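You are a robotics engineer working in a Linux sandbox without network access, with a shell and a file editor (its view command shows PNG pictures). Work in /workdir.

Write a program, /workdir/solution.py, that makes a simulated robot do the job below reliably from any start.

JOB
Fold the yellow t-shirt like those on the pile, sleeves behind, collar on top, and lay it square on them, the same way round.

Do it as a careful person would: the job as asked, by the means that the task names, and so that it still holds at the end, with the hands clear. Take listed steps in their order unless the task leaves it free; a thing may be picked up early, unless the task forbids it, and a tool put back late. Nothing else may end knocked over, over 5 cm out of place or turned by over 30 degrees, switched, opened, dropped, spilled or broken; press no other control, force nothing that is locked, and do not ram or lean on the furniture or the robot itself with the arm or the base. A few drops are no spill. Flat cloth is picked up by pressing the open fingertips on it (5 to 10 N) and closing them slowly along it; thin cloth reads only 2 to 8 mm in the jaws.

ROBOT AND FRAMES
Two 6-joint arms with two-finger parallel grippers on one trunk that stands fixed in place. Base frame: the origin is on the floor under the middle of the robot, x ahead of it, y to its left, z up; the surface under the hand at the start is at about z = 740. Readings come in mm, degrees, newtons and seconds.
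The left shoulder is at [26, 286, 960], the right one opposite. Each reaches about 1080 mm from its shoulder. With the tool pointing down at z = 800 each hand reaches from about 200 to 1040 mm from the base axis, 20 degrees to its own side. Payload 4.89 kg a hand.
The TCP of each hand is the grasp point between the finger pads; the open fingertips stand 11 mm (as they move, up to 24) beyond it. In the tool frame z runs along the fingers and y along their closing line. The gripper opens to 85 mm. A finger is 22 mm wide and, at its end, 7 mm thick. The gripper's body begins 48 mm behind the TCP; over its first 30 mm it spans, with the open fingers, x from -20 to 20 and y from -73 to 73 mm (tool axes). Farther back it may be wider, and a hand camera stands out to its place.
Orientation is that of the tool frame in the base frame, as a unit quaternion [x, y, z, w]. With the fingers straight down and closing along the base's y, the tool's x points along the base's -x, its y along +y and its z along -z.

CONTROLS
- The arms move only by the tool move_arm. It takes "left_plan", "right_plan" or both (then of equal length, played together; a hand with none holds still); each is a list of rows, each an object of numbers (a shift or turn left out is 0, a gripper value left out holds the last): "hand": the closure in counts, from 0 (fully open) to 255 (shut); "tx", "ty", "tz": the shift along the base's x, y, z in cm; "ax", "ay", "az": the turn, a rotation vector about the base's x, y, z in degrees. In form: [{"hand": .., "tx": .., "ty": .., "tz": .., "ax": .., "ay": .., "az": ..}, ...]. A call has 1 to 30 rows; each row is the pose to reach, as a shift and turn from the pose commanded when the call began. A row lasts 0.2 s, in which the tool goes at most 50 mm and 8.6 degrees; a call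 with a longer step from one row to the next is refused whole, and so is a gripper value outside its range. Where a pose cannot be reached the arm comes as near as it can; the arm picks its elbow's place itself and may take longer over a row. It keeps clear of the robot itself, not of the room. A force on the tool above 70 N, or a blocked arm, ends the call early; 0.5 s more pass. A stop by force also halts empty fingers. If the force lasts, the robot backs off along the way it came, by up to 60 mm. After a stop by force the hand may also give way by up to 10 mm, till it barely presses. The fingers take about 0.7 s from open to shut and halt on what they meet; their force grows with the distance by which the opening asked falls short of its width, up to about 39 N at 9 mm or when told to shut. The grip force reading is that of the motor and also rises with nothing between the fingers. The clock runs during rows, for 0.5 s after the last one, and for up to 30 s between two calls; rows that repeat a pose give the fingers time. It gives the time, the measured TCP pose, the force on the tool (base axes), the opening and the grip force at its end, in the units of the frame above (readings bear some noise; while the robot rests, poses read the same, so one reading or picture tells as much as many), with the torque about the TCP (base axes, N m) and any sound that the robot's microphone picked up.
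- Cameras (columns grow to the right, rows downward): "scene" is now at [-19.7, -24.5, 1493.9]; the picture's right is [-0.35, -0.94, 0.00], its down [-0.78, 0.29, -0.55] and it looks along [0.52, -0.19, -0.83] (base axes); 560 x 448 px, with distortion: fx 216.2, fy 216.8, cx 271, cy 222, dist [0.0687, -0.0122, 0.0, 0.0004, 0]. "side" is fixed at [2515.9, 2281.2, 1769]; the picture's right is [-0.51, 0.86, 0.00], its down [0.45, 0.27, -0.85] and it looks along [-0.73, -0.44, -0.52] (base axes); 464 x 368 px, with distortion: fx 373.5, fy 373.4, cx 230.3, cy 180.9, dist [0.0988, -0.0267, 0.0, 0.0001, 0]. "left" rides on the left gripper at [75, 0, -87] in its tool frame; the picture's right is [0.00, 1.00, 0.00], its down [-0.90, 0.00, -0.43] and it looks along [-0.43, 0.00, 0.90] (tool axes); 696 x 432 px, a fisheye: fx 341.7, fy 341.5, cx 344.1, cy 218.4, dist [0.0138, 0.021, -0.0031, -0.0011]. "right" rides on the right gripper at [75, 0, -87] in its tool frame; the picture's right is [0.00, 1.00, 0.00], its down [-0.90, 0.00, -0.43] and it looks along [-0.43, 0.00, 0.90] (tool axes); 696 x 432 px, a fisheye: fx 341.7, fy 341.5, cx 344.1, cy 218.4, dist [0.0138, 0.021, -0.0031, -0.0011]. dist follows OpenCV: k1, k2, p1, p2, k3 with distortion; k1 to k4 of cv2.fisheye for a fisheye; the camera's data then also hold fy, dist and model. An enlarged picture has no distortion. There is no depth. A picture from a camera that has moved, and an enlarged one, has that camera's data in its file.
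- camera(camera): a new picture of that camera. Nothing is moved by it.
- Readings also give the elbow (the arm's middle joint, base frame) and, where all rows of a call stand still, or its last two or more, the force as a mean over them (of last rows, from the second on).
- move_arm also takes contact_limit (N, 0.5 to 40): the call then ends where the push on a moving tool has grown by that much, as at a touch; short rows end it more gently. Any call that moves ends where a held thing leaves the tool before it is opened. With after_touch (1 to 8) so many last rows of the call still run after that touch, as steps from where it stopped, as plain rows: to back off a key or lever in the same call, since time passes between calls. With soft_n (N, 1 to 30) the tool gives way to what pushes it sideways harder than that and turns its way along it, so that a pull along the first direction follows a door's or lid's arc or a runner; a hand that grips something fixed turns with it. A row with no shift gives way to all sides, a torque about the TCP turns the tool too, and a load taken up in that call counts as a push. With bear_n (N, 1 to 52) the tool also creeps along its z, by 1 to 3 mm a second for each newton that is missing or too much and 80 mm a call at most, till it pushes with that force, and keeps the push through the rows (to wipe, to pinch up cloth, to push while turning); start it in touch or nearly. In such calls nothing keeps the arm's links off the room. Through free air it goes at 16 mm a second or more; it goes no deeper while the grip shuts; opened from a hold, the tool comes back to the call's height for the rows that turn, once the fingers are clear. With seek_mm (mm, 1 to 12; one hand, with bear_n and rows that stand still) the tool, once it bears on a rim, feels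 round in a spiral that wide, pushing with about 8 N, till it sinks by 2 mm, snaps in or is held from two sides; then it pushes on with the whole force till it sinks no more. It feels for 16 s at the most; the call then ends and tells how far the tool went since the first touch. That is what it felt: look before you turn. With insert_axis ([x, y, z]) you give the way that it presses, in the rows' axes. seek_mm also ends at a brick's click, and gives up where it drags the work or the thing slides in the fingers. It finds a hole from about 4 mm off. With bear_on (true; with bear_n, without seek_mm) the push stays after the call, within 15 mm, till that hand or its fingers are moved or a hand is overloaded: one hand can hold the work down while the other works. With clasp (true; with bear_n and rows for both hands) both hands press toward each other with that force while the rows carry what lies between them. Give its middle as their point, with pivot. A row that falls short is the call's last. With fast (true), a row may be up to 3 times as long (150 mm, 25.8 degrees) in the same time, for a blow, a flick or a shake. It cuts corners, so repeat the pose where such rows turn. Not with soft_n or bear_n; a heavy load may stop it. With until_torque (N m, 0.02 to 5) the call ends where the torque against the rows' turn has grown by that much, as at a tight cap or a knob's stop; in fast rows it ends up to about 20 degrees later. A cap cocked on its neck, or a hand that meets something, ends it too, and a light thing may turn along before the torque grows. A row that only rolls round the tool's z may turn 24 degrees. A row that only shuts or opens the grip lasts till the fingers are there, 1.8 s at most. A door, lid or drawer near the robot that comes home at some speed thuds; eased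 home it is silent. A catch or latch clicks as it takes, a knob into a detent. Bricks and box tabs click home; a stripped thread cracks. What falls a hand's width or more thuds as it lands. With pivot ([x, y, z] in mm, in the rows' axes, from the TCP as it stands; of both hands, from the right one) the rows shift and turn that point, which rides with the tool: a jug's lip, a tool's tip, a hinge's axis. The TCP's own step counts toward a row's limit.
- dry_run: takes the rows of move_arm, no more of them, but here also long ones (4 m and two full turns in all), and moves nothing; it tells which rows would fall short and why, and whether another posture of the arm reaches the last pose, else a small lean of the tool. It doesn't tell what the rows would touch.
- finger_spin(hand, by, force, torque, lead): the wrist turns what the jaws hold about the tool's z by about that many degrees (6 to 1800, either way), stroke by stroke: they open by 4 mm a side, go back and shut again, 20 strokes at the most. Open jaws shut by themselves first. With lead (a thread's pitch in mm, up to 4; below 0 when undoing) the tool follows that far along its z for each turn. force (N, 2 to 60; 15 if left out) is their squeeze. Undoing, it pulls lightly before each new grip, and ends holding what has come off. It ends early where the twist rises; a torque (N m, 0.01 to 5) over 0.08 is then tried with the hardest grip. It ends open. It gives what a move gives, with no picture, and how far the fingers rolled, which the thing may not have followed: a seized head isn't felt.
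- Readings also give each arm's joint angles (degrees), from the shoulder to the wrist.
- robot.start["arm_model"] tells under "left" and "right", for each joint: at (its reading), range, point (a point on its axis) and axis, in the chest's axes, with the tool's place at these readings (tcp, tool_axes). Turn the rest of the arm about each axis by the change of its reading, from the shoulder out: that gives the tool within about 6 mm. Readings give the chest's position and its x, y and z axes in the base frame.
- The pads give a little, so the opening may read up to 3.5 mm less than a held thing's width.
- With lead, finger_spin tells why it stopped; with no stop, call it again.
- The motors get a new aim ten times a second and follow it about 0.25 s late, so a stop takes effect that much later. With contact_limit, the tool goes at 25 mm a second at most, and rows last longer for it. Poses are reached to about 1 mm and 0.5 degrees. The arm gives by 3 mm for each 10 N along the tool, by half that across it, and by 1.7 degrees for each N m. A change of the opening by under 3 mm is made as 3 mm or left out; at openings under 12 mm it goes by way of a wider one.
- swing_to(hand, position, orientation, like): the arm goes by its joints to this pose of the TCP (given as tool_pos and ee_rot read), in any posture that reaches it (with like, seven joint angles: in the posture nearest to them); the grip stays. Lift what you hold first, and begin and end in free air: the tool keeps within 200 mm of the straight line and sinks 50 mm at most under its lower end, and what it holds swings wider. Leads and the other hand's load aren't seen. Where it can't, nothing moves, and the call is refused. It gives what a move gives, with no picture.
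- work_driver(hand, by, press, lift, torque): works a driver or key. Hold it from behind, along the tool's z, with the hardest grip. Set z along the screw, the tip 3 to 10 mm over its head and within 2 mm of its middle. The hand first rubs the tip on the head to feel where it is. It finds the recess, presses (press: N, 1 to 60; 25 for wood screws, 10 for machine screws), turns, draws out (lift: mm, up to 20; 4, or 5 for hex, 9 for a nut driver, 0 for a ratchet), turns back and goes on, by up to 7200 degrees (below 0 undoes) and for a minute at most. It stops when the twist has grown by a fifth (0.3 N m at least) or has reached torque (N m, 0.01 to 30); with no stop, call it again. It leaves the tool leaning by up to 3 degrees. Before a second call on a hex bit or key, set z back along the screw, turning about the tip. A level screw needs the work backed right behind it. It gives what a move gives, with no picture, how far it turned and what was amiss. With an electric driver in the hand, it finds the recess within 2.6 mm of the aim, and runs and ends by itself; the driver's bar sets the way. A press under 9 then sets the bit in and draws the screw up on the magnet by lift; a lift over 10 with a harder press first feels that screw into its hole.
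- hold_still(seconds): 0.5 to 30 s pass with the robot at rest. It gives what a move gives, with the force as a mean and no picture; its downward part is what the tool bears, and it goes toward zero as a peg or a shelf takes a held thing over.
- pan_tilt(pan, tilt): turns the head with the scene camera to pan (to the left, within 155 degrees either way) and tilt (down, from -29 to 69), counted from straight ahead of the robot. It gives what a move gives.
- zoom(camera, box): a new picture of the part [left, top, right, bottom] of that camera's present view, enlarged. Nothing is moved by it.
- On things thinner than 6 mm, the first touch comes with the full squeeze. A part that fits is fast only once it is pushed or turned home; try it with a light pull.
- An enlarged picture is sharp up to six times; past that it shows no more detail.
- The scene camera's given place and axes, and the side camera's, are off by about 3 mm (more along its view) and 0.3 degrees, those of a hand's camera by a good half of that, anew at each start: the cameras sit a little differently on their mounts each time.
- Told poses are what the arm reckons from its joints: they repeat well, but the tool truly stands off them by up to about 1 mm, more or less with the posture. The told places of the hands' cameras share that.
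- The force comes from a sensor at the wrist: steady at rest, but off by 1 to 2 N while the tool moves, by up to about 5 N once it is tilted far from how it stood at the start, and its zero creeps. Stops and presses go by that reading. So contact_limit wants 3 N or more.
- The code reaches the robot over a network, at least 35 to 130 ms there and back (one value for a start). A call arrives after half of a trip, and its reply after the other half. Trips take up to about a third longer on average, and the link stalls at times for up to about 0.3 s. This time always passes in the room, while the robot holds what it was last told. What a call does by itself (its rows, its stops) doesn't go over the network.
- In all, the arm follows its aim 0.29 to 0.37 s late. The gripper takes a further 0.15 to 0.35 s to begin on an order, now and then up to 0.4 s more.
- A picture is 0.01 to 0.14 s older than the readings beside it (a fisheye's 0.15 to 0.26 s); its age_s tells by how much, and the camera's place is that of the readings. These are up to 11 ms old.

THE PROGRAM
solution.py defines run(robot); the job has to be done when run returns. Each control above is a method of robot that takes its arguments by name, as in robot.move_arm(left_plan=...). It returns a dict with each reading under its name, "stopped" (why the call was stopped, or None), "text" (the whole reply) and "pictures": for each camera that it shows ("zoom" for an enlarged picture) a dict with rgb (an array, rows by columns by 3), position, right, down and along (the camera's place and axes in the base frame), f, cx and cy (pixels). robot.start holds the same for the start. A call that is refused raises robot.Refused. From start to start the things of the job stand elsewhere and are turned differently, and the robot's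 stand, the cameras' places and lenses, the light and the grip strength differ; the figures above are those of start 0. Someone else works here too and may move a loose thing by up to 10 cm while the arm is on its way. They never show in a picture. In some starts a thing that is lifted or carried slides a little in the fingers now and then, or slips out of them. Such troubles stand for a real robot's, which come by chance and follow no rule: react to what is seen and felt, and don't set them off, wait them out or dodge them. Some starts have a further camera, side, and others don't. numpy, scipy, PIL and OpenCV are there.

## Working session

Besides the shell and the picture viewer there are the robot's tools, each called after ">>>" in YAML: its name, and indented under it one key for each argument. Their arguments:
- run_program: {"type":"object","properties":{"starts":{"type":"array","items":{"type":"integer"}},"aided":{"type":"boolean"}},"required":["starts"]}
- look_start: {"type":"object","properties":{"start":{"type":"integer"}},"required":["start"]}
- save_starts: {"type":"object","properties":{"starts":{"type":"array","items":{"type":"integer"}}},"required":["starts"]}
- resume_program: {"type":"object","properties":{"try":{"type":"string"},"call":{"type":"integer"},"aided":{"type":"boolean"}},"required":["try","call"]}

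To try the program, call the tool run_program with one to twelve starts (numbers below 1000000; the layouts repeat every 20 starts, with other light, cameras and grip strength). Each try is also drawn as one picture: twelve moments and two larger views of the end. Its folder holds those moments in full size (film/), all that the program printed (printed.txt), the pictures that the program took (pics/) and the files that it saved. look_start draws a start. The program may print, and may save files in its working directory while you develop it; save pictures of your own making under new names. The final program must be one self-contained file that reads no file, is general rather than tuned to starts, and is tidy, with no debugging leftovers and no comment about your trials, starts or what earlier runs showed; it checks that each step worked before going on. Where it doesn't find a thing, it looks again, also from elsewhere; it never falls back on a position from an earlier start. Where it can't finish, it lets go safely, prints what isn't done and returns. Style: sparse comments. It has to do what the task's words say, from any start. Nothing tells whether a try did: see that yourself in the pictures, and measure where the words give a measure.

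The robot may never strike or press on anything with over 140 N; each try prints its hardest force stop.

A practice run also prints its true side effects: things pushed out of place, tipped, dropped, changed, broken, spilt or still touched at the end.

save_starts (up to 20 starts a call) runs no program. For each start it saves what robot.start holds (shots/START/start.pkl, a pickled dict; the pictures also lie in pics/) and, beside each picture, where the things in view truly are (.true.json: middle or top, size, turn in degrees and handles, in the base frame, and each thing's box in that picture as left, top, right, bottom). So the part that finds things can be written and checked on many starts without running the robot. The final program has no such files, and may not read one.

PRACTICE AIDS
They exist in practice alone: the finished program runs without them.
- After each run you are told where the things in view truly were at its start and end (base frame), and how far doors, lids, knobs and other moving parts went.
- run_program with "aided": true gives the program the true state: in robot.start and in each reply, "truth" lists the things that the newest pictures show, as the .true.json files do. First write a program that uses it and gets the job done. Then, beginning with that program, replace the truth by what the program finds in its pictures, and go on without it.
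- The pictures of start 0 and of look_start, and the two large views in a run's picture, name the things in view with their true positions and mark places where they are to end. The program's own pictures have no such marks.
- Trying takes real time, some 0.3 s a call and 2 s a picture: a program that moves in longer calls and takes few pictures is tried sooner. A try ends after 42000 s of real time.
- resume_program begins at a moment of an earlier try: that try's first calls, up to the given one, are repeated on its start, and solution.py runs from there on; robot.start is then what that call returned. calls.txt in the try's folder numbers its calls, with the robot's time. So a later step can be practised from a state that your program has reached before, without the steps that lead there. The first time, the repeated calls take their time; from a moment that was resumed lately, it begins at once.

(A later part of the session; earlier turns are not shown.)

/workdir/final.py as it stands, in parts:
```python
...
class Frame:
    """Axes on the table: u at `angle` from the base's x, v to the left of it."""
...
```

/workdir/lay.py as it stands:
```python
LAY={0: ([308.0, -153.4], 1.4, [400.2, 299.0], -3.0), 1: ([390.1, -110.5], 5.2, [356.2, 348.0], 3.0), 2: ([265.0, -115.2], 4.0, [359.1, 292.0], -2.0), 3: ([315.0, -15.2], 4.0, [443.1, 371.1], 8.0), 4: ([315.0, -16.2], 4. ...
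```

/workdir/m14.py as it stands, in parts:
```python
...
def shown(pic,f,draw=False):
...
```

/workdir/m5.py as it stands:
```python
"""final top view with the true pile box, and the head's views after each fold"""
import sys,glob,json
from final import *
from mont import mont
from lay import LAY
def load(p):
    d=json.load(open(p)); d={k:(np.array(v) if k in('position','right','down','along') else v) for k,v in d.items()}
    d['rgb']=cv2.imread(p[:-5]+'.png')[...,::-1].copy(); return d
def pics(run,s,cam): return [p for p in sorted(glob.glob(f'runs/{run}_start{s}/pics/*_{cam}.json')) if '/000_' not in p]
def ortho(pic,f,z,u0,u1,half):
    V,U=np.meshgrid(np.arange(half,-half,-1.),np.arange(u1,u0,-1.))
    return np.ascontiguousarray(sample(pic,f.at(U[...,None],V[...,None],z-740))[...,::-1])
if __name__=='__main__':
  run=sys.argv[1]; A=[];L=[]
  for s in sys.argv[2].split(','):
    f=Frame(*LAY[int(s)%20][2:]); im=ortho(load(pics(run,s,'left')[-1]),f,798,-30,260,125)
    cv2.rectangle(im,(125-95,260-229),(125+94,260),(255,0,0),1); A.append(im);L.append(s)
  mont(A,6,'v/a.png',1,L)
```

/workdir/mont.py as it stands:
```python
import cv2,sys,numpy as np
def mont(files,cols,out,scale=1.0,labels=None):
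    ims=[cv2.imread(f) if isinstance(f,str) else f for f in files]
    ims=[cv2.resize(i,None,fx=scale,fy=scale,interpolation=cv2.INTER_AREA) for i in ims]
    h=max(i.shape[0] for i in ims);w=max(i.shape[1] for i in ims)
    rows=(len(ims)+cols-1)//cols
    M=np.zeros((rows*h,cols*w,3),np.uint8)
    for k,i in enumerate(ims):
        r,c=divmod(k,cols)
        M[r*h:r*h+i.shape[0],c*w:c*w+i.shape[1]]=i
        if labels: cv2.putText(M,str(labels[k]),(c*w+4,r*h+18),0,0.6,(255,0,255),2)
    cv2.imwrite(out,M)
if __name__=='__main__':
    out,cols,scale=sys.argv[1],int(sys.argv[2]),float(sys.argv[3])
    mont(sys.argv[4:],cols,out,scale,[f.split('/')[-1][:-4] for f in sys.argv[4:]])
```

>>> run_program:
  starts: [803,805,807,810,812,813,814,815,816,817,818,819]

```text
start 803: the program ran to its end; ended at 196 s after 159 calls; force stops 0; side effects: none; picture: runs/082_start803/film.png
truly, at the start (base frame, mm): yellow t-shirt middle [534.0, 0.0, 742.0], its own corners (two of the hem, then the upper outer ends) [[753.0, 182.0, 742.0], [777.0, -150.0, 742.0], [437.0, -260.0, 743.0], [402.0, 243.0, 743.0]], the middle of its top edge [332.0, -15.0, 742.0], 100% lying open; folded t-shirt middle [556.0, 387.0, 771.0], turned -82.0 degrees; folded t-shirt middle [567.0, 397.0, 750.0], turned -85.0 degrees; jam jar middle [593.0, -409.0, 773.0], turned -90.0 degrees; jam jar middle [593.0, -495.0, 773.0], turned -90.0 degrees; jam jar middle [514.0, -452.0, 773.0], turned -90.0 degrees; washing basket middle [840.0, 365.0, 777.0], turned -88.0 degrees; jar clip middle [438.0, -414.0, 760.0], turned -84.0 degrees; jam jar middle [514.0, -538.0, 773.0], turned -90.0 degrees; jam jar middle [593.0, -581.0, 773.0], turned -90.0 degrees; jar clip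 middle [438.0, -510.0, 760.0], turned -94.0 degrees
truly, at the end (base frame, mm): yellow t-shirt middle [544.0, 389.0, 793.0], its own corners (two of the hem, then the upper outer ends) [[644.0, 415.0, 793.0], [631.0, 367.0, 794.0], [574.0, 454.0, 795.0], [590.0, 342.0, 796.0]], the middle of its top edge [655.0, 416.0, 787.0], 26% lying open; jam jar middle [593.0, -409.0, 773.0], turned -90.0 degrees; folded t-shirt middle [556.0, 387.0, 771.0], turned -82.0 degrees; folded t-shirt middle [567.0, 397.0, 750.0], turned -85.0 degrees; jam jar middle [514.0, -452.0, 773.0], turned -90.0 degrees; jam jar middle [593.0, -495.0, 773.0], turned -90.0 degrees; jar clip middle [438.0, -414.0, 760.0], turned -84.0 degrees; jam jar middle [514.0, -538.0, 773.0], turned -90.0 degrees; jam jar middle [593.0, -581.0, 773.0], turned -90.0 degrees; jar clip middle [438.0, -510.0, 760.0], turned -94.0 degrees; washing basket middle [840.0, 365.0, 777.0], turned -88.0 degrees; jar clip middle [359.0, -462.0, 760.0], turned -97.0 degrees; jar clip middle [438.0, -606.0, 760.0], turned -81.0 degrees; jar clip middle [359.0, -558.0, 760.0], turned -87.0 degrees
The shirt measures 226 x 174 mm, the pile 218 x 177 mm; edges within 6 mm, turned by 1 degrees.

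start 805: the program ran to its end; ended at 197 s after 159 calls; force stops 0; side effects: none; picture: runs/082_start805/film.png
truly, at the start (base frame, mm): yellow t-shirt middle [540.0, 2.0, 742.0], its own corners (two of the hem, then the upper outer ends) [[758.0, 185.0, 742.0], [783.0, -147.0, 742.0], [444.0, -259.0, 743.0], [407.0, 245.0, 743.0]], the middle of its top edge [338.0, -14.0, 742.0], 100% lying open; folded t-shirt middle [546.0, 440.0, 771.0], turned -88.0 degrees; folded t-shirt middle [556.0, 444.0, 750.0], turned -91.0 degrees; washing basket middle [840.0, 415.0, 777.0], turned -88.0 degrees; jam jar middle [593.0, -359.0, 773.0], turned -90.0 degrees; jar clip middle [438.0, -364.0, 760.0], turned -84.0 degrees; jam jar middle [514.0, -402.0, 773.0], turned -90.0 degrees; jam jar middle [593.0, -445.0, 773.0], turned -90.0 degrees; jar clip middle [359.0, -412.0, 760.0], turned -97.0 degrees; jar clip middle [438.0, -460.0, 760.0], turned -94.0 degrees; jam jar middle [514.0, -488.0, 773.0], turned -90.0 degrees
truly, at the end (base frame, mm): yellow t-shirt middle [537.0, 446.0, 794.0], its own corners (two of the hem, then the upper outer ends) [[637.0, 470.0, 787.0], [629.0, 403.0, 785.0], [576.0, 509.0, 796.0], [581.0, 393.0, 800.0]], the middle of its top edge [652.0, 460.0, 783.0], 26% lying open; jam jar middle [593.0, -359.0, 773.0], turned -90.0 degrees; jam jar middle [514.0, -402.0, 773.0], turned -90.0 degrees; jam jar middle [593.0, -445.0, 773.0], turned -90.0 degrees; folded t-shirt middle [546.0, 440.0, 771.0], turned -88.0 degrees; folded t-shirt middle [556.0, 444.0, 750.0], turned -91.0 degrees; jar clip middle [438.0, -364.0, 760.0], turned -84.0 degrees; jam jar middle [514.0, -488.0, 773.0], turned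 -90.0 degrees; jam jar middle [593.0, -531.0, 773.0], turned -90.0 degrees; jar clip middle [438.0, -460.0, 760.0], turned -94.0 degrees; jar clip middle [359.0, -412.0, 760.0], turned -97.0 degrees; washing basket middle [840.0, 415.0, 777.0], turned -88.0 degrees; jar clip middle [438.0, -556.0, 760.0], turned -81.0 degrees; jar clip middle [359.0, -508.0, 760.0], turned -87.0 degrees
The shirt measures 228 x 173 mm, the pile 218 x 177 mm; edges within 11 mm, turned by 2 degrees.

start 807: the program ran to its end; ended at 209 s after 163 calls; force stops 0; side effects: none; picture: runs/082_start807/film.png
truly, at the start (base frame, mm): yellow t-shirt middle [584.0, 0.0, 742.0], its own corners (two of the hem, then the upper outer ends) [[803.0, 182.0, 742.0], [827.0, -150.0, 742.0], [487.0, -260.0, 743.0], [452.0, 243.0, 743.0]], the middle of its top edge [382.0, -15.0, 742.0], 100% lying open; folded t-shirt middle [522.0, 381.0, 771.0], turned -88.0 degrees; folded t-shirt middle [532.0, 386.0, 750.0], turned -91.0 degrees; jam jar middle [643.0, -409.0, 773.0], turned -90.0 degrees; jar clip middle [488.0, -414.0, 760.0], turned -84.0 degrees; jam jar middle [564.0, -452.0, 773.0], turned -90.0 degrees; washing basket middle [890.0, 365.0, 777.0], turned -88.0 degrees; jam jar middle [643.0, -495.0, 773.0], turned -90.0 degrees; jar clip middle [409.0, -462.0, 760.0], turned -97.0 degrees; jar clip middle [488.0, -510.0, 760.0], turned -94.0 degrees; jam jar middle [564.0, -538.0, 773.0], turned -90.0 degrees
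truly, at the end (base frame, mm): yellow t-shirt middle [510.0, 385.0, 794.0], its own corners (two of the hem, then the upper outer ends) [[607.0, 419.0, 787.0], [608.0, 342.0, 786.0], [562.0, 444.0, 800.0], [551.0, 330.0, 791.0]], the middle of its top edge [620.0, 405.0, 783.0], 26% lying open; jam jar middle [643.0, -409.0, 773.0], turned -90.0 degrees; folded t-shirt middle [522.0, 381.0, 771.0], turned -88.0 degrees; jam jar middle [564.0, -452.0, 773.0], turned -90.0 degrees; folded t-shirt middle [532.0, 386.0, 750.0], turned -91.0 degrees; jar clip middle [488.0, -414.0, 760.0], turned -84.0 degrees; jam jar middle [643.0, -495.0, 773.0], turned -90.0 degrees; jam jar middle [564.0, -538.0, 773.0], turned -90.0 degrees; jar clip middle [488.0, -510.0, 760.0], turned -94.0 degrees; jar clip middle [409.0, -462.0, 760.0], turned -97.0 degrees; jam jar middle [643.0, -581.0, 773.0], turned -90.0 degrees; washing basket middle [890.0, 365.0, 777.0], turned -88.0 degrees; jar clip middle [409.0, -558.0, 760.0], turned -87.0 degrees; jar clip middle [488.0, -606.0, 760.0], turned -81.0 degrees
The shirt measures 225 x 178 mm, the pile 218 x 177 mm; edges within 12 mm, turned by 2 degrees.

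start 810: the program ran to its end; ended at 183 s after 162 calls; force stops 0; side effects: none; picture: runs/082_start810/film.png
truly, at the start (base frame, mm): yellow t-shirt middle [584.0, -100.0, 742.0], its own corners (two of the hem, then the upper outer ends) [[803.0, 82.0, 742.0], [827.0, -250.0, 742.0], [487.0, -360.0, 743.0], [452.0, 144.0, 743.0]], the middle of its top edge [382.0, -114.0, 742.0], 100% lying open; folded t-shirt middle [480.0, 262.0, 771.0], turned -75.0 degrees; folded t-shirt middle [490.0, 274.0, 750.0], turned -78.0 degrees; jam jar middle [643.0, -509.0, 773.0], turned -90.0 degrees; jam jar middle [564.0, -552.0, 773.0], turned -90.0 degrees; jar clip middle [488.0, -513.0, 760.0], turned -84.0 degrees; washing basket middle [890.0, 265.0, 777.0], turned -88.0 degrees; jam jar middle [643.0, -595.0, 773.0], turned -90.0 degrees; jam jar middle [564.0, -638.0, 773.0], turned -90.0 degrees; jar clip middle [488.0, -610.0, 760.0], turned -94.0 degrees; jar clip middle [409.0, -562.0, 760.0], turned -97.0 degrees; jam jar middle [643.0, -681.0, 773.0], turned -90.0 degrees
truly, at the end (base frame, mm): yellow t-shirt middle [468.0, 264.0, 794.0], its own corners (two of the hem, then the upper outer ends) [[543.0, 309.0, 789.0], [566.0, 253.0, 790.0], [490.0, 328.0, 796.0], [532.0, 223.0, 803.0]], the middle of its top edge [579.0, 303.0, 783.0], 27% lying open; folded t-shirt middle [480.0, 262.0, 771.0], turned -75.0 degrees; folded t-shirt middle [490.0, 274.0, 750.0], turned -78.0 degrees; jam jar middle [643.0, -509.0, 773.0], turned -90.0 degrees; jam jar middle [564.0, -552.0, 773.0], turned -90.0 degrees; jar clip middle [488.0, -513.0, 760.0], turned -84.0 degrees; jam jar middle [643.0, -595.0, 773.0], turned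 -90.0 degrees; washing basket middle [890.0, 265.0, 777.0], turned -88.0 degrees; jar clip middle [409.0, -562.0, 760.0], turned -97.0 degrees; jar clip middle [488.0, -610.0, 760.0], turned -94.0 degrees; jam jar middle [564.0, -638.0, 773.0], turned -90.0 degrees; jam jar middle [643.0, -681.0, 773.0], turned -90.0 degrees
The shirt measures 230 x 177 mm, the pile 219 x 177 mm; edges within 12 mm, turned by 1 degrees.

start 812: the program ran to its end; ended at 183 s after 162 calls; force stops 0; side effects: none; picture: runs/082_start812/film.png
truly, at the start (base frame, mm): yellow t-shirt middle [544.0, -67.0, 742.0], its own corners (two of the hem, then the upper outer ends) [[755.0, 125.0, 742.0], [793.0, -205.0, 742.0], [459.0, -331.0, 743.0], [401.0, 171.0, 743.0]], the middle of its top edge [342.0, -90.0, 742.0], 100% lying open; folded t-shirt middle [422.0, 374.0, 771.0], turned -98.0 degrees; folded t-shirt middle [432.0, 370.0, 750.0], turned -100.0 degrees; jam jar middle [593.0, -409.0, 773.0], turned -90.0 degrees; washing basket middle [840.0, 365.0, 777.0], turned -88.0 degrees; jam jar middle [514.0, -452.0, 773.0], turned -90.0 degrees; jar clip middle [438.0, -414.0, 760.0], turned -84.0 degrees; jam jar middle [593.0, -495.0, 773.0], turned -90.0 degrees; jam jar middle [514.0, -538.0, 773.0], turned -90.0 degrees; jar clip middle [438.0, -510.0, 760.0], turned -94.0 degrees; jar clip middle [359.0, -462.0, 760.0], turned -97.0 degrees
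truly, at the end (base frame, mm): yellow t-shirt middle [412.0, 380.0, 793.0], its own corners (two of the hem, then the upper outer ends) [[508.0, 385.0, 790.0], [500.0, 333.0, 786.0], [463.0, 431.0, 791.0], [461.0, 318.0, 797.0]], the middle of its top edge [529.0, 377.0, 783.0], 27% lying open; jam jar middle [593.0, -409.0, 773.0], turned -90.0 degrees; jam jar middle [514.0, -452.0, 773.0], turned -90.0 degrees; jam jar middle [593.0, -495.0, 773.0], turned -90.0 degrees; folded t-shirt middle [422.0, 374.0, 771.0], turned -98.0 degrees; jar clip middle [438.0, -414.0, 760.0], turned -84.0 degrees; folded t-shirt middle [432.0, 370.0, 750.0], turned -100.0 degrees; jam jar middle [514.0, -538.0, 773.0], turned -90.0 degrees; jam jar middle [593.0, -581.0, 773.0], turned -90.0 degrees; jar clip middle [438.0, -510.0, 760.0], turned -94.0 degrees; washing basket middle [840.0, 365.0, 777.0], turned -88.0 degrees; jar clip middle [359.0, -462.0, 760.0], turned -97.0 degrees; jar clip middle [438.0, -606.0, 760.0], turned -81.0 degrees; jar clip middle [359.0, -558.0, 760.0], turned -87.0 degrees
The shirt measures 231 x 177 mm, the pile 218 x 177 mm; edges within 14 mm, turned by 3 degrees.

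start 813: the program ran to its end; ended at 195 s after 169 calls; force stops 0; side effects: none; picture: runs/082_start813/film.png
truly, at the start (base frame, mm): yellow t-shirt middle [589.0, -147.0, 742.0], its own corners (two of the hem, then the upper outer ends) [[804.0, 40.0, 742.0], [835.0, -292.0, 742.0], [498.0, -409.0, 743.0], [451.0, 93.0, 743.0]], the middle of its top edge [387.0, -166.0, 742.0], 100% lying open; jam jar middle [593.0, -509.0, 773.0], turned -90.0 degrees; jam jar middle [593.0, -595.0, 773.0], turned -90.0 degrees; jam jar middle [514.0, -552.0, 773.0], turned -90.0 degrees; jam jar middle [514.0, -638.0, 773.0], turned -90.0 degrees; jar clip middle [438.0, -514.0, 760.0], turned -84.0 degrees; jam jar middle [593.0, -681.0, 773.0], turned -90.0 degrees; folded t-shirt middle [499.0, 282.0, 771.0], turned -87.0 degrees; jar clip middle [438.0, -610.0, 760.0], turned -94.0 degrees; folded t-shirt middle [510.0, 287.0, 750.0], turned -90.0 degrees; jar clip middle [359.0, -562.0, 760.0], turned -97.0 degrees; jar clip middle [438.0, -706.0, 760.0], turned -81.0 degrees; jar clip middle [359.0, -658.0, 760.0], turned -87.0 degrees; washing basket middle [840.0, 265.0, 777.0], turned -88.0 degrees
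truly, at the end (base frame, mm): yellow t-shirt middle [487.0, 289.0, 793.0], its own corners (two of the hem, then the upper outer ends) [[585.0, 321.0, 788.0], [582.0, 259.0, 793.0], [502.0, 359.0, 792.0], [546.0, 235.0, 799.0]], the middle of its top edge [601.0, 297.0, 783.0], 26% lying open; folded t-shirt middle [499.0, 282.0, 771.0], turned -87.0 degrees; folded t-shirt middle [510.0, 287.0, 750.0], turned -90.0 degrees; jam jar middle [593.0, -509.0, 773.0], turned -90.0 degrees; jam jar middle [514.0, -552.0, 773.0], turned -90.0 degrees; jar clip middle [438.0, -514.0, 760.0], turned -84.0 degrees; washing basket middle [840.0, 265.0, 777.0], turned -88.0 degrees; jam jar middle [593.0, -595.0, 773.0], turned -90.0 degrees; jam jar middle [514.0, -638.0, 773.0], turned -90.0 degrees; jar clip middle [438.0, -610.0, 760.0], turned -94.0 degrees; jar clip middle [359.0, -562.0, 760.0], turned -97.0 degrees; jam jar middle [593.0, -681.0, 773.0], turned -90.0 degrees
The shirt measures 223 x 170 mm, the pile 217 x 176 mm; edges within 12 mm, turned by 3 degrees.

start 814: the program ran to its end; ended at 216 s after 159 calls; force stops 0; side effects: none; picture: runs/082_start814/film.png
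truly, at the start (base frame, mm): yellow t-shirt middle [568.0, 45.0, 742.0], its own corners (two of the hem, then the upper outer ends) [[768.0, 248.0, 742.0], [824.0, -80.0, 742.0], [497.0, -223.0, 743.0], [412.0, 274.0, 743.0]], the middle of its top edge [368.0, 11.0, 742.0], 100% lying open; folded t-shirt middle [529.0, 469.0, 771.0], turned -86.0 degrees; folded t-shirt middle [541.0, 476.0, 750.0], turned -88.0 degrees; jam jar middle [643.0, -309.0, 773.0], turned -90.0 degrees; jar clip middle [488.0, -314.0, 760.0], turned -84.0 degrees; jam jar middle [564.0, -352.0, 773.0], turned -90.0 degrees; jar clip middle [409.0, -362.0, 760.0], turned -97.0 degrees; jam jar middle [643.0, -395.0, 773.0], turned -90.0 degrees; jar clip middle [488.0, -410.0, 760.0], turned -94.0 degrees; jam jar middle [564.0, -438.0, 773.0], turned -90.0 degrees; jar clip middle [409.0, -458.0, 760.0], turned -87.0 degrees; jam jar middle [643.0, -481.0, 773.0], turned -90.0 degrees
truly, at the end (base frame, mm): yellow t-shirt middle [518.0, 472.0, 793.0], its own corners (two of the hem, then the upper outer ends) [[612.0, 496.0, 785.0], [617.0, 440.0, 786.0], [575.0, 528.0, 800.0], [560.0, 418.0, 791.0]], the middle of its top edge [633.0, 490.0, 783.0], 27% lying open; jam jar middle [564.0, -352.0, 773.0], turned -90.0 degrees; jam jar middle [643.0, -309.0, 773.0], turned -90.0 degrees; jam jar middle [643.0, -395.0, 773.0], turned -90.0 degrees; jam jar middle [564.0, -438.0, 773.0], turned -90.0 degrees; jar clip middle [488.0, -314.0, 760.0], turned -84.0 degrees; jar clip middle [488.0, -410.0, 760.0], turned -94.0 degrees; jam jar middle [643.0, -481.0, 773.0], turned -90.0 degrees; folded t-shirt middle [529.0, 469.0, 771.0], turned -86.0 degrees; folded t-shirt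 middle [541.0, 476.0, 750.0], turned -88.0 degrees; jar clip middle [409.0, -362.0, 760.0], turned -97.0 degrees; jar clip middle [488.0, -506.0, 760.0], turned -81.0 degrees; jar clip middle [409.0, -458.0, 760.0], turned -87.0 degrees; washing basket middle [890.0, 465.0, 777.0], turned -88.0 degrees; cooker rack middle [520.0, -680.0, 761.0], turned -90.0 degrees
The shirt measures 227 x 177 mm, the pile 217 x 176 mm; edges within 10 mm, turned by 1 degrees.

start 815: the program ran to its end; ended at 195 s after 161 calls; force stops 0; side effects: none; picture: runs/082_start815/film.png
truly, at the start (base frame, mm): yellow t-shirt middle [534.0, -50.0, 742.0], its own corners (two of the hem, then the upper outer ends) [[753.0, 132.0, 742.0], [777.0, -200.0, 742.0], [437.0, -310.0, 743.0], [402.0, 193.0, 743.0]], the middle of its top edge [332.0, -65.0, 742.0], 100% lying open; jam jar middle [593.0, -459.0, 773.0], turned -90.0 degrees; folded t-shirt middle [554.0, 338.0, 771.0], turned -85.0 degrees; jam jar middle [514.0, -502.0, 773.0], turned -90.0 degrees; jar clip middle [438.0, -464.0, 760.0], turned -84.0 degrees; folded t-shirt middle [566.0, 346.0, 750.0], turned -87.0 degrees; jam jar middle [593.0, -545.0, 773.0], turned -90.0 degrees; jar clip middle [359.0, -512.0, 760.0], turned -97.0 degrees; jar clip middle [438.0, -560.0, 760.0], turned -94.0 degrees; jam jar middle [514.0, -588.0, 773.0], turned -90.0 degrees; jam jar middle [593.0, -631.0, 773.0], turned -90.0 degrees; jar clip middle [359.0, -608.0, 760.0], turned -87.0 degrees; washing basket middle [840.0, 315.0, 777.0], turned -88.0 degrees; jar clip middle [438.0, -656.0, 760.0], turned -81.0 degrees
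truly, at the end (base frame, mm): yellow t-shirt middle [543.0, 339.0, 793.0], its own corners (two of the hem, then the upper outer ends) [[630.0, 373.0, 790.0], [634.0, 312.0, 785.0], [579.0, 405.0, 797.0], [599.0, 293.0, 791.0]], the middle of its top edge [660.0, 360.0, 783.0], 26% lying open; folded t-shirt middle [554.0, 338.0, 771.0], turned -85.0 degrees; folded t-shirt middle [566.0, 346.0, 750.0], turned -87.0 degrees; jam jar middle [593.0, -459.0, 773.0], turned -90.0 degrees; jam jar middle [514.0, -502.0, 773.0], turned -90.0 degrees; jam jar middle [593.0, -545.0, 773.0], turned -90.0 degrees; jar clip middle [438.0, -464.0, 760.0], turned -84.0 degrees; washing basket middle [840.0, 315.0, 777.0], turned -88.0 degrees; jam jar middle [514.0, -588.0, 773.0], turned -90.0 degrees; jar clip middle [438.0, -560.0, 760.0], turned -94.0 degrees; jam jar middle [593.0, -631.0, 773.0], turned -90.0 degrees; jar clip middle [359.0, -512.0, 760.0], turned -97.0 degrees; jar clip middle [438.0, -656.0, 760.0], turned -81.0 degrees; jar clip middle [359.0, -608.0, 760.0], turned -87.0 degrees
The shirt measures 232 x 171 mm, the pile 218 x 177 mm; edges within 10 mm, turned by 2 degrees.

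start 816: the program ran to its end; ended at 206 s after 158 calls; force stops 0; side effects: none; picture: runs/082_start816/film.png
truly, at the start (base frame, mm): yellow t-shirt middle [645.0, -53.0, 742.0], its own corners (two of the hem, then the upper outer ends) [[876.0, 114.0, 742.0], [877.0, -219.0, 742.0], [531.0, -306.0, 743.0], [530.0, 199.0, 743.0]], the middle of its top edge [442.0, -53.0, 742.0], 100% lying open; folded t-shirt middle [659.0, 362.0, 771.0], turned -94.0 degrees; folded t-shirt middle [669.0, 361.0, 750.0], turned -97.0 degrees; jar clip middle [538.0, -414.0, 760.0], turned -84.0 degrees; jam jar middle [693.0, -409.0, 773.0], turned -90.0 degrees; washing basket middle [940.0, 365.0, 777.0], turned -88.0 degrees; jam jar middle [614.0, -452.0, 773.0], turned -90.0 degrees; jar clip middle [459.0, -462.0, 760.0], turned -97.0 degrees; jar clip middle [538.0, -510.0, 760.0], turned -94.0 degrees; jam jar middle [693.0, -495.0, 773.0], turned -90.0 degrees; jam jar middle [614.0, -538.0, 773.0], turned -90.0 degrees
truly, at the end (base frame, mm): yellow t-shirt middle [652.0, 368.0, 793.0], its own corners (two of the hem, then the upper outer ends) [[747.0, 394.0, 793.0], [742.0, 325.0, 786.0], [704.0, 420.0, 796.0], [697.0, 317.0, 793.0]], the middle of its top edge [770.0, 356.0, 783.0], 28% lying open; folded t-shirt middle [659.0, 362.0, 771.0], turned -94.0 degrees; jam jar middle [693.0, -409.0, 773.0], turned -90.0 degrees; jam jar middle [614.0, -452.0, 773.0], turned -90.0 degrees; jar clip middle [538.0, -414.0, 760.0], turned -84.0 degrees; folded t-shirt middle [669.0, 361.0, 750.0], turned -97.0 degrees; jam jar middle [693.0, -495.0, 773.0], turned -90.0 degrees; jar clip middle [538.0, -510.0, 760.0], turned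 -94.0 degrees; jar clip middle [459.0, -462.0, 760.0], turned -97.0 degrees; jam jar middle [614.0, -538.0, 773.0], turned -90.0 degrees; jam jar middle [693.0, -581.0, 773.0], turned -90.0 degrees; jar clip middle [459.0, -558.0, 760.0], turned -87.0 degrees; jar clip middle [538.0, -606.0, 760.0], turned -81.0 degrees; washing basket middle [940.0, 365.0, 777.0], turned -88.0 degrees
The shirt measures 231 x 181 mm, the pile 219 x 178 mm; edges within 10 mm, turned by -2 degrees.

start 817: the program ran to its end; ended at 192 s after 157 calls; force stops 0; side effects: none; picture: runs/082_start817/film.png
truly, at the start (base frame, mm): yellow t-shirt middle [559.0, 63.0, 742.0], its own corners (two of the hem, then the upper outer ends) [[778.0, 245.0, 742.0], [802.0, -87.0, 742.0], [462.0, -197.0, 742.0], [427.0, 306.0, 742.0]], the middle of its top edge [357.0, 48.0, 742.0], 100% lying open; jam jar middle [593.0, -309.0, 773.0], turned -90.0 degrees; folded t-shirt middle [516.0, 494.0, 771.0], turned -87.0 degrees; folded t-shirt middle [527.0, 499.0, 750.0], turned -90.0 degrees; jam jar middle [514.0, -352.0, 773.0], turned -90.0 degrees; washing basket middle [840.0, 465.0, 777.0], turned -88.0 degrees; jar clip middle [438.0, -314.0, 760.0], turned -84.0 degrees; jam jar middle [593.0, -395.0, 773.0], turned -90.0 degrees; jam jar middle [514.0, -438.0, 773.0], turned -90.0 degrees; jar clip middle [438.0, -410.0, 760.0], turned -94.0 degrees; jar clip middle [359.0, -362.0, 760.0], turned -97.0 degrees; jam jar middle [593.0, -481.0, 773.0], turned -90.0 degrees
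truly, at the end (base frame, mm): yellow t-shirt middle [502.0, 494.0, 793.0], its own corners (two of the hem, then the upper outer ends) [[587.0, 523.0, 792.0], [598.0, 459.0, 786.0], [558.0, 544.0, 801.0], [550.0, 443.0, 791.0]], the middle of its top edge [618.0, 502.0, 783.0], 27% lying open; jam jar middle [593.0, -309.0, 773.0], turned -90.0 degrees; jam jar middle [593.0, -395.0, 773.0], turned -90.0 degrees; jam jar middle [514.0, -352.0, 773.0], turned -90.0 degrees; jam jar middle [514.0, -438.0, 773.0], turned -90.0 degrees; jam jar middle [593.0, -481.0, 773.0], turned -90.0 degrees; jar clip middle [438.0, -314.0, 760.0], turned -84.0 degrees; folded t-shirt middle [514.0, 494.0, 771.0], turned -87.0 degrees; jar clip middle [438.0, -410.0, 760.0], turned -94.0 degrees; folded t-shirt middle [525.0, 499.0, 750.0], turned -90.0 degrees; jar clip middle [438.0, -506.0, 760.0], turned -81.0 degrees; jar clip middle [359.0, -362.0, 760.0], turned -97.0 degrees; jar clip middle [359.0, -458.0, 760.0], turned -87.0 degrees; washing basket middle [840.0, 465.0, 777.0], turned -88.0 degrees; leaflet middle [769.0, -680.0, 873.0], turned -90.0 degrees
The shirt measures 231 x 179 mm, the pile 219 x 178 mm; edges within 7 mm, turned by -1 degrees.

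start 818: the program ran to its end; ended at 188 s after 158 calls; force stops 0; side effects: none; picture: runs/082_start818/film.png
truly, at the start (base frame, mm): yellow t-shirt middle [534.0, 50.0, 742.0], its own corners (two of the hem, then the upper outer ends) [[753.0, 232.0, 742.0], [777.0, -100.0, 742.0], [437.0, -210.0, 743.0], [402.0, 293.0, 743.0]], the middle of its top edge [332.0, 35.0, 742.0], 100% lying open; folded t-shirt middle [514.0, 406.0, 771.0], turned -79.0 degrees; folded t-shirt middle [525.0, 419.0, 750.0], turned -81.0 degrees; jam jar middle [593.0, -359.0, 773.0], turned -90.0 degrees; jam jar middle [514.0, -402.0, 773.0], turned -90.0 degrees; jam jar middle [593.0, -445.0, 773.0], turned -90.0 degrees; jar clip middle [438.0, -364.0, 760.0], turned -84.0 degrees; washing basket middle [840.0, 415.0, 777.0], turned -88.0 degrees; jam jar middle [514.0, -488.0, 773.0], turned -90.0 degrees; jam jar middle [593.0, -531.0, 773.0], turned -90.0 degrees; jar clip middle [438.0, -460.0, 760.0], turned -94.0 degrees
truly, at the end (base frame, mm): yellow t-shirt middle [505.0, 410.0, 795.0], its own corners (two of the hem, then the upper outer ends) [[595.0, 460.0, 791.0], [594.0, 392.0, 787.0], [553.0, 472.0, 802.0], [551.0, 369.0, 802.0]], the middle of its top edge [615.0, 440.0, 783.0], 27% lying open; jam jar middle [593.0, -359.0, 773.0], turned -90.0 degrees; jam jar middle [514.0, -402.0, 773.0], turned -90.0 degrees; jam jar middle [593.0, -445.0, 773.0], turned -90.0 degrees; folded t-shirt middle [514.0, 406.0, 771.0], turned -79.0 degrees; folded t-shirt middle [525.0, 419.0, 750.0], turned -81.0 degrees; jam jar middle [514.0, -488.0, 773.0], turned -90.0 degrees; jar clip middle [438.0, -364.0, 760.0], turned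 -84.0 degrees; jam jar middle [593.0, -531.0, 773.0], turned -90.0 degrees; jar clip middle [438.0, -460.0, 760.0], turned -94.0 degrees; jar clip middle [359.0, -412.0, 760.0], turned -97.0 degrees; washing basket middle [840.0, 415.0, 777.0], turned -88.0 degrees; jar clip middle [438.0, -556.0, 760.0], turned -81.0 degrees; jar clip middle [359.0, -508.0, 760.0], turned -87.0 degrees
The shirt measures 226 x 180 mm, the pile 219 x 177 mm; edges within 11 mm, turned by 1 degrees.

start 819: the program ran to its end; ended at 189 s after 157 calls; force stops 0; side effects: none; picture: runs/082_start819/film.png
truly, at the start (base frame, mm): yellow t-shirt middle [513.0, -17.0, 742.0], its own corners (two of the hem, then the upper outer ends) [[730.0, 168.0, 742.0], [757.0, -163.0, 742.0], [419.0, -277.0, 743.0], [378.0, 226.0, 743.0]], the middle of its top edge [311.0, -33.0, 742.0], 100% lying open; washing basket middle [790.0, 415.0, 777.0], turned -88.0 degrees; folded t-shirt middle [466.0, 426.0, 771.0], turned -96.0 degrees; jam jar middle [543.0, -359.0, 773.0], turned -90.0 degrees; folded t-shirt middle [475.0, 423.0, 750.0], turned -98.0 degrees; jam jar middle [543.0, -445.0, 773.0], turned -90.0 degrees; jam jar middle [464.0, -402.0, 773.0], turned -90.0 degrees; jar clip middle [388.0, -364.0, 760.0], turned -84.0 degrees; jam jar middle [543.0, -531.0, 773.0], turned -90.0 degrees; jam jar middle [464.0, -488.0, 773.0], turned -90.0 degrees
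truly, at the end (base frame, mm): yellow t-shirt middle [449.0, 426.0, 794.0], its own corners (two of the hem, then the upper outer ends) [[550.0, 437.0, 788.0], [547.0, 389.0, 787.0], [497.0, 488.0, 795.0], [482.0, 362.0, 799.0]], the middle of its top edge [559.0, 413.0, 783.0], 25% lying open; jam jar middle [543.0, -359.0, 773.0], turned -90.0 degrees; jam jar middle [543.0, -445.0, 773.0], turned -90.0 degrees; jam jar middle [464.0, -402.0, 773.0], turned -90.0 degrees; folded t-shirt middle [466.0, 426.0, 771.0], turned -96.0 degrees; folded t-shirt middle [475.0, 423.0, 750.0], turned -98.0 degrees; jam jar middle [464.0, -488.0, 773.0], turned -90.0 degrees; jam jar middle [543.0, -531.0, 773.0], turned -90.0 degrees; washing basket middle [790.0, 415.0, 777.0], turned -88.0 degrees; jar clip middle [388.0, -364.0, 760.0], turned -84.0 degrees; jar clip middle [388.0, -460.0, 760.0], turned -94.0 degrees; jar clip middle [309.0, -412.0, 760.0], turned -97.0 degrees; jar clip middle [388.0, -556.0, 760.0], turned -81.0 degrees; jar clip middle [309.0, -508.0, 760.0], turned -87.0 degrees
The shirt measures 223 x 171 mm, the pile 218 x 177 mm; edges within 9 mm, turned by -1 degrees.
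```

```bash
cd /workdir; python3 m14.py 082; python3 m5.py 082 803,805,807,810,812,813,814,815,816,817,818,819
```

```text
803 0|0, 805 0|0, 807 27|0, 810 0|0, 812 0|0, 813 0|0, 814 0|0, 815 0|0, 816 0|0, 817 0|0, 818 0|0, 819 0|0
```

View /workdir/v/a.png

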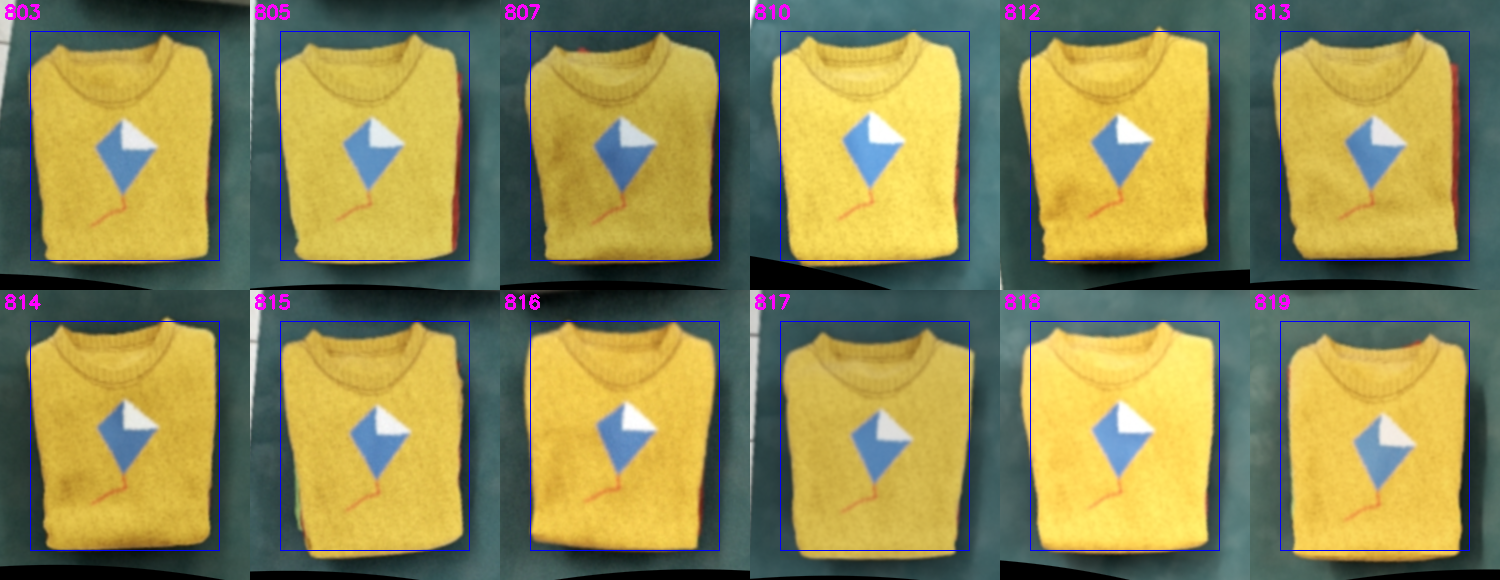

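```bash
cd /workdir && python3 - <<'E'
from m14 import *
A=[]
for s in ('807',):
    f=Frame(*LAY[int(s)%20][2:]); p=load(pics('082',s,'left')[-1])
    im=ortho(p,f,797,-30,260,125); A.append(cv2.resize(im,None,fx=2.4,fy=2.4,interpolation=cv2.INTER_CUBIC))
    r,im=shown(p,f,True); A.append(cv2.resize(im,None,fx=2.4,fy=2.4,interpolation=cv2.INTER_CUBIC))
cv2.imwrite('v/b.png',np.hstack(A))
E
ls runs/082_start807 runs/082_start807/film
```

```text
runs/082_start807:
calls.txt
film
film.png
pics
printed.txt
solution.py

runs/082_start807/film:
00_0s.png
01_10s.png
02_29s.png
03_46s.png
04_59s.png
05_79s.png
06_95s.png
07_109s.png
08_121s.png
09_144s.png
10_180s.png
11_209s.png
```

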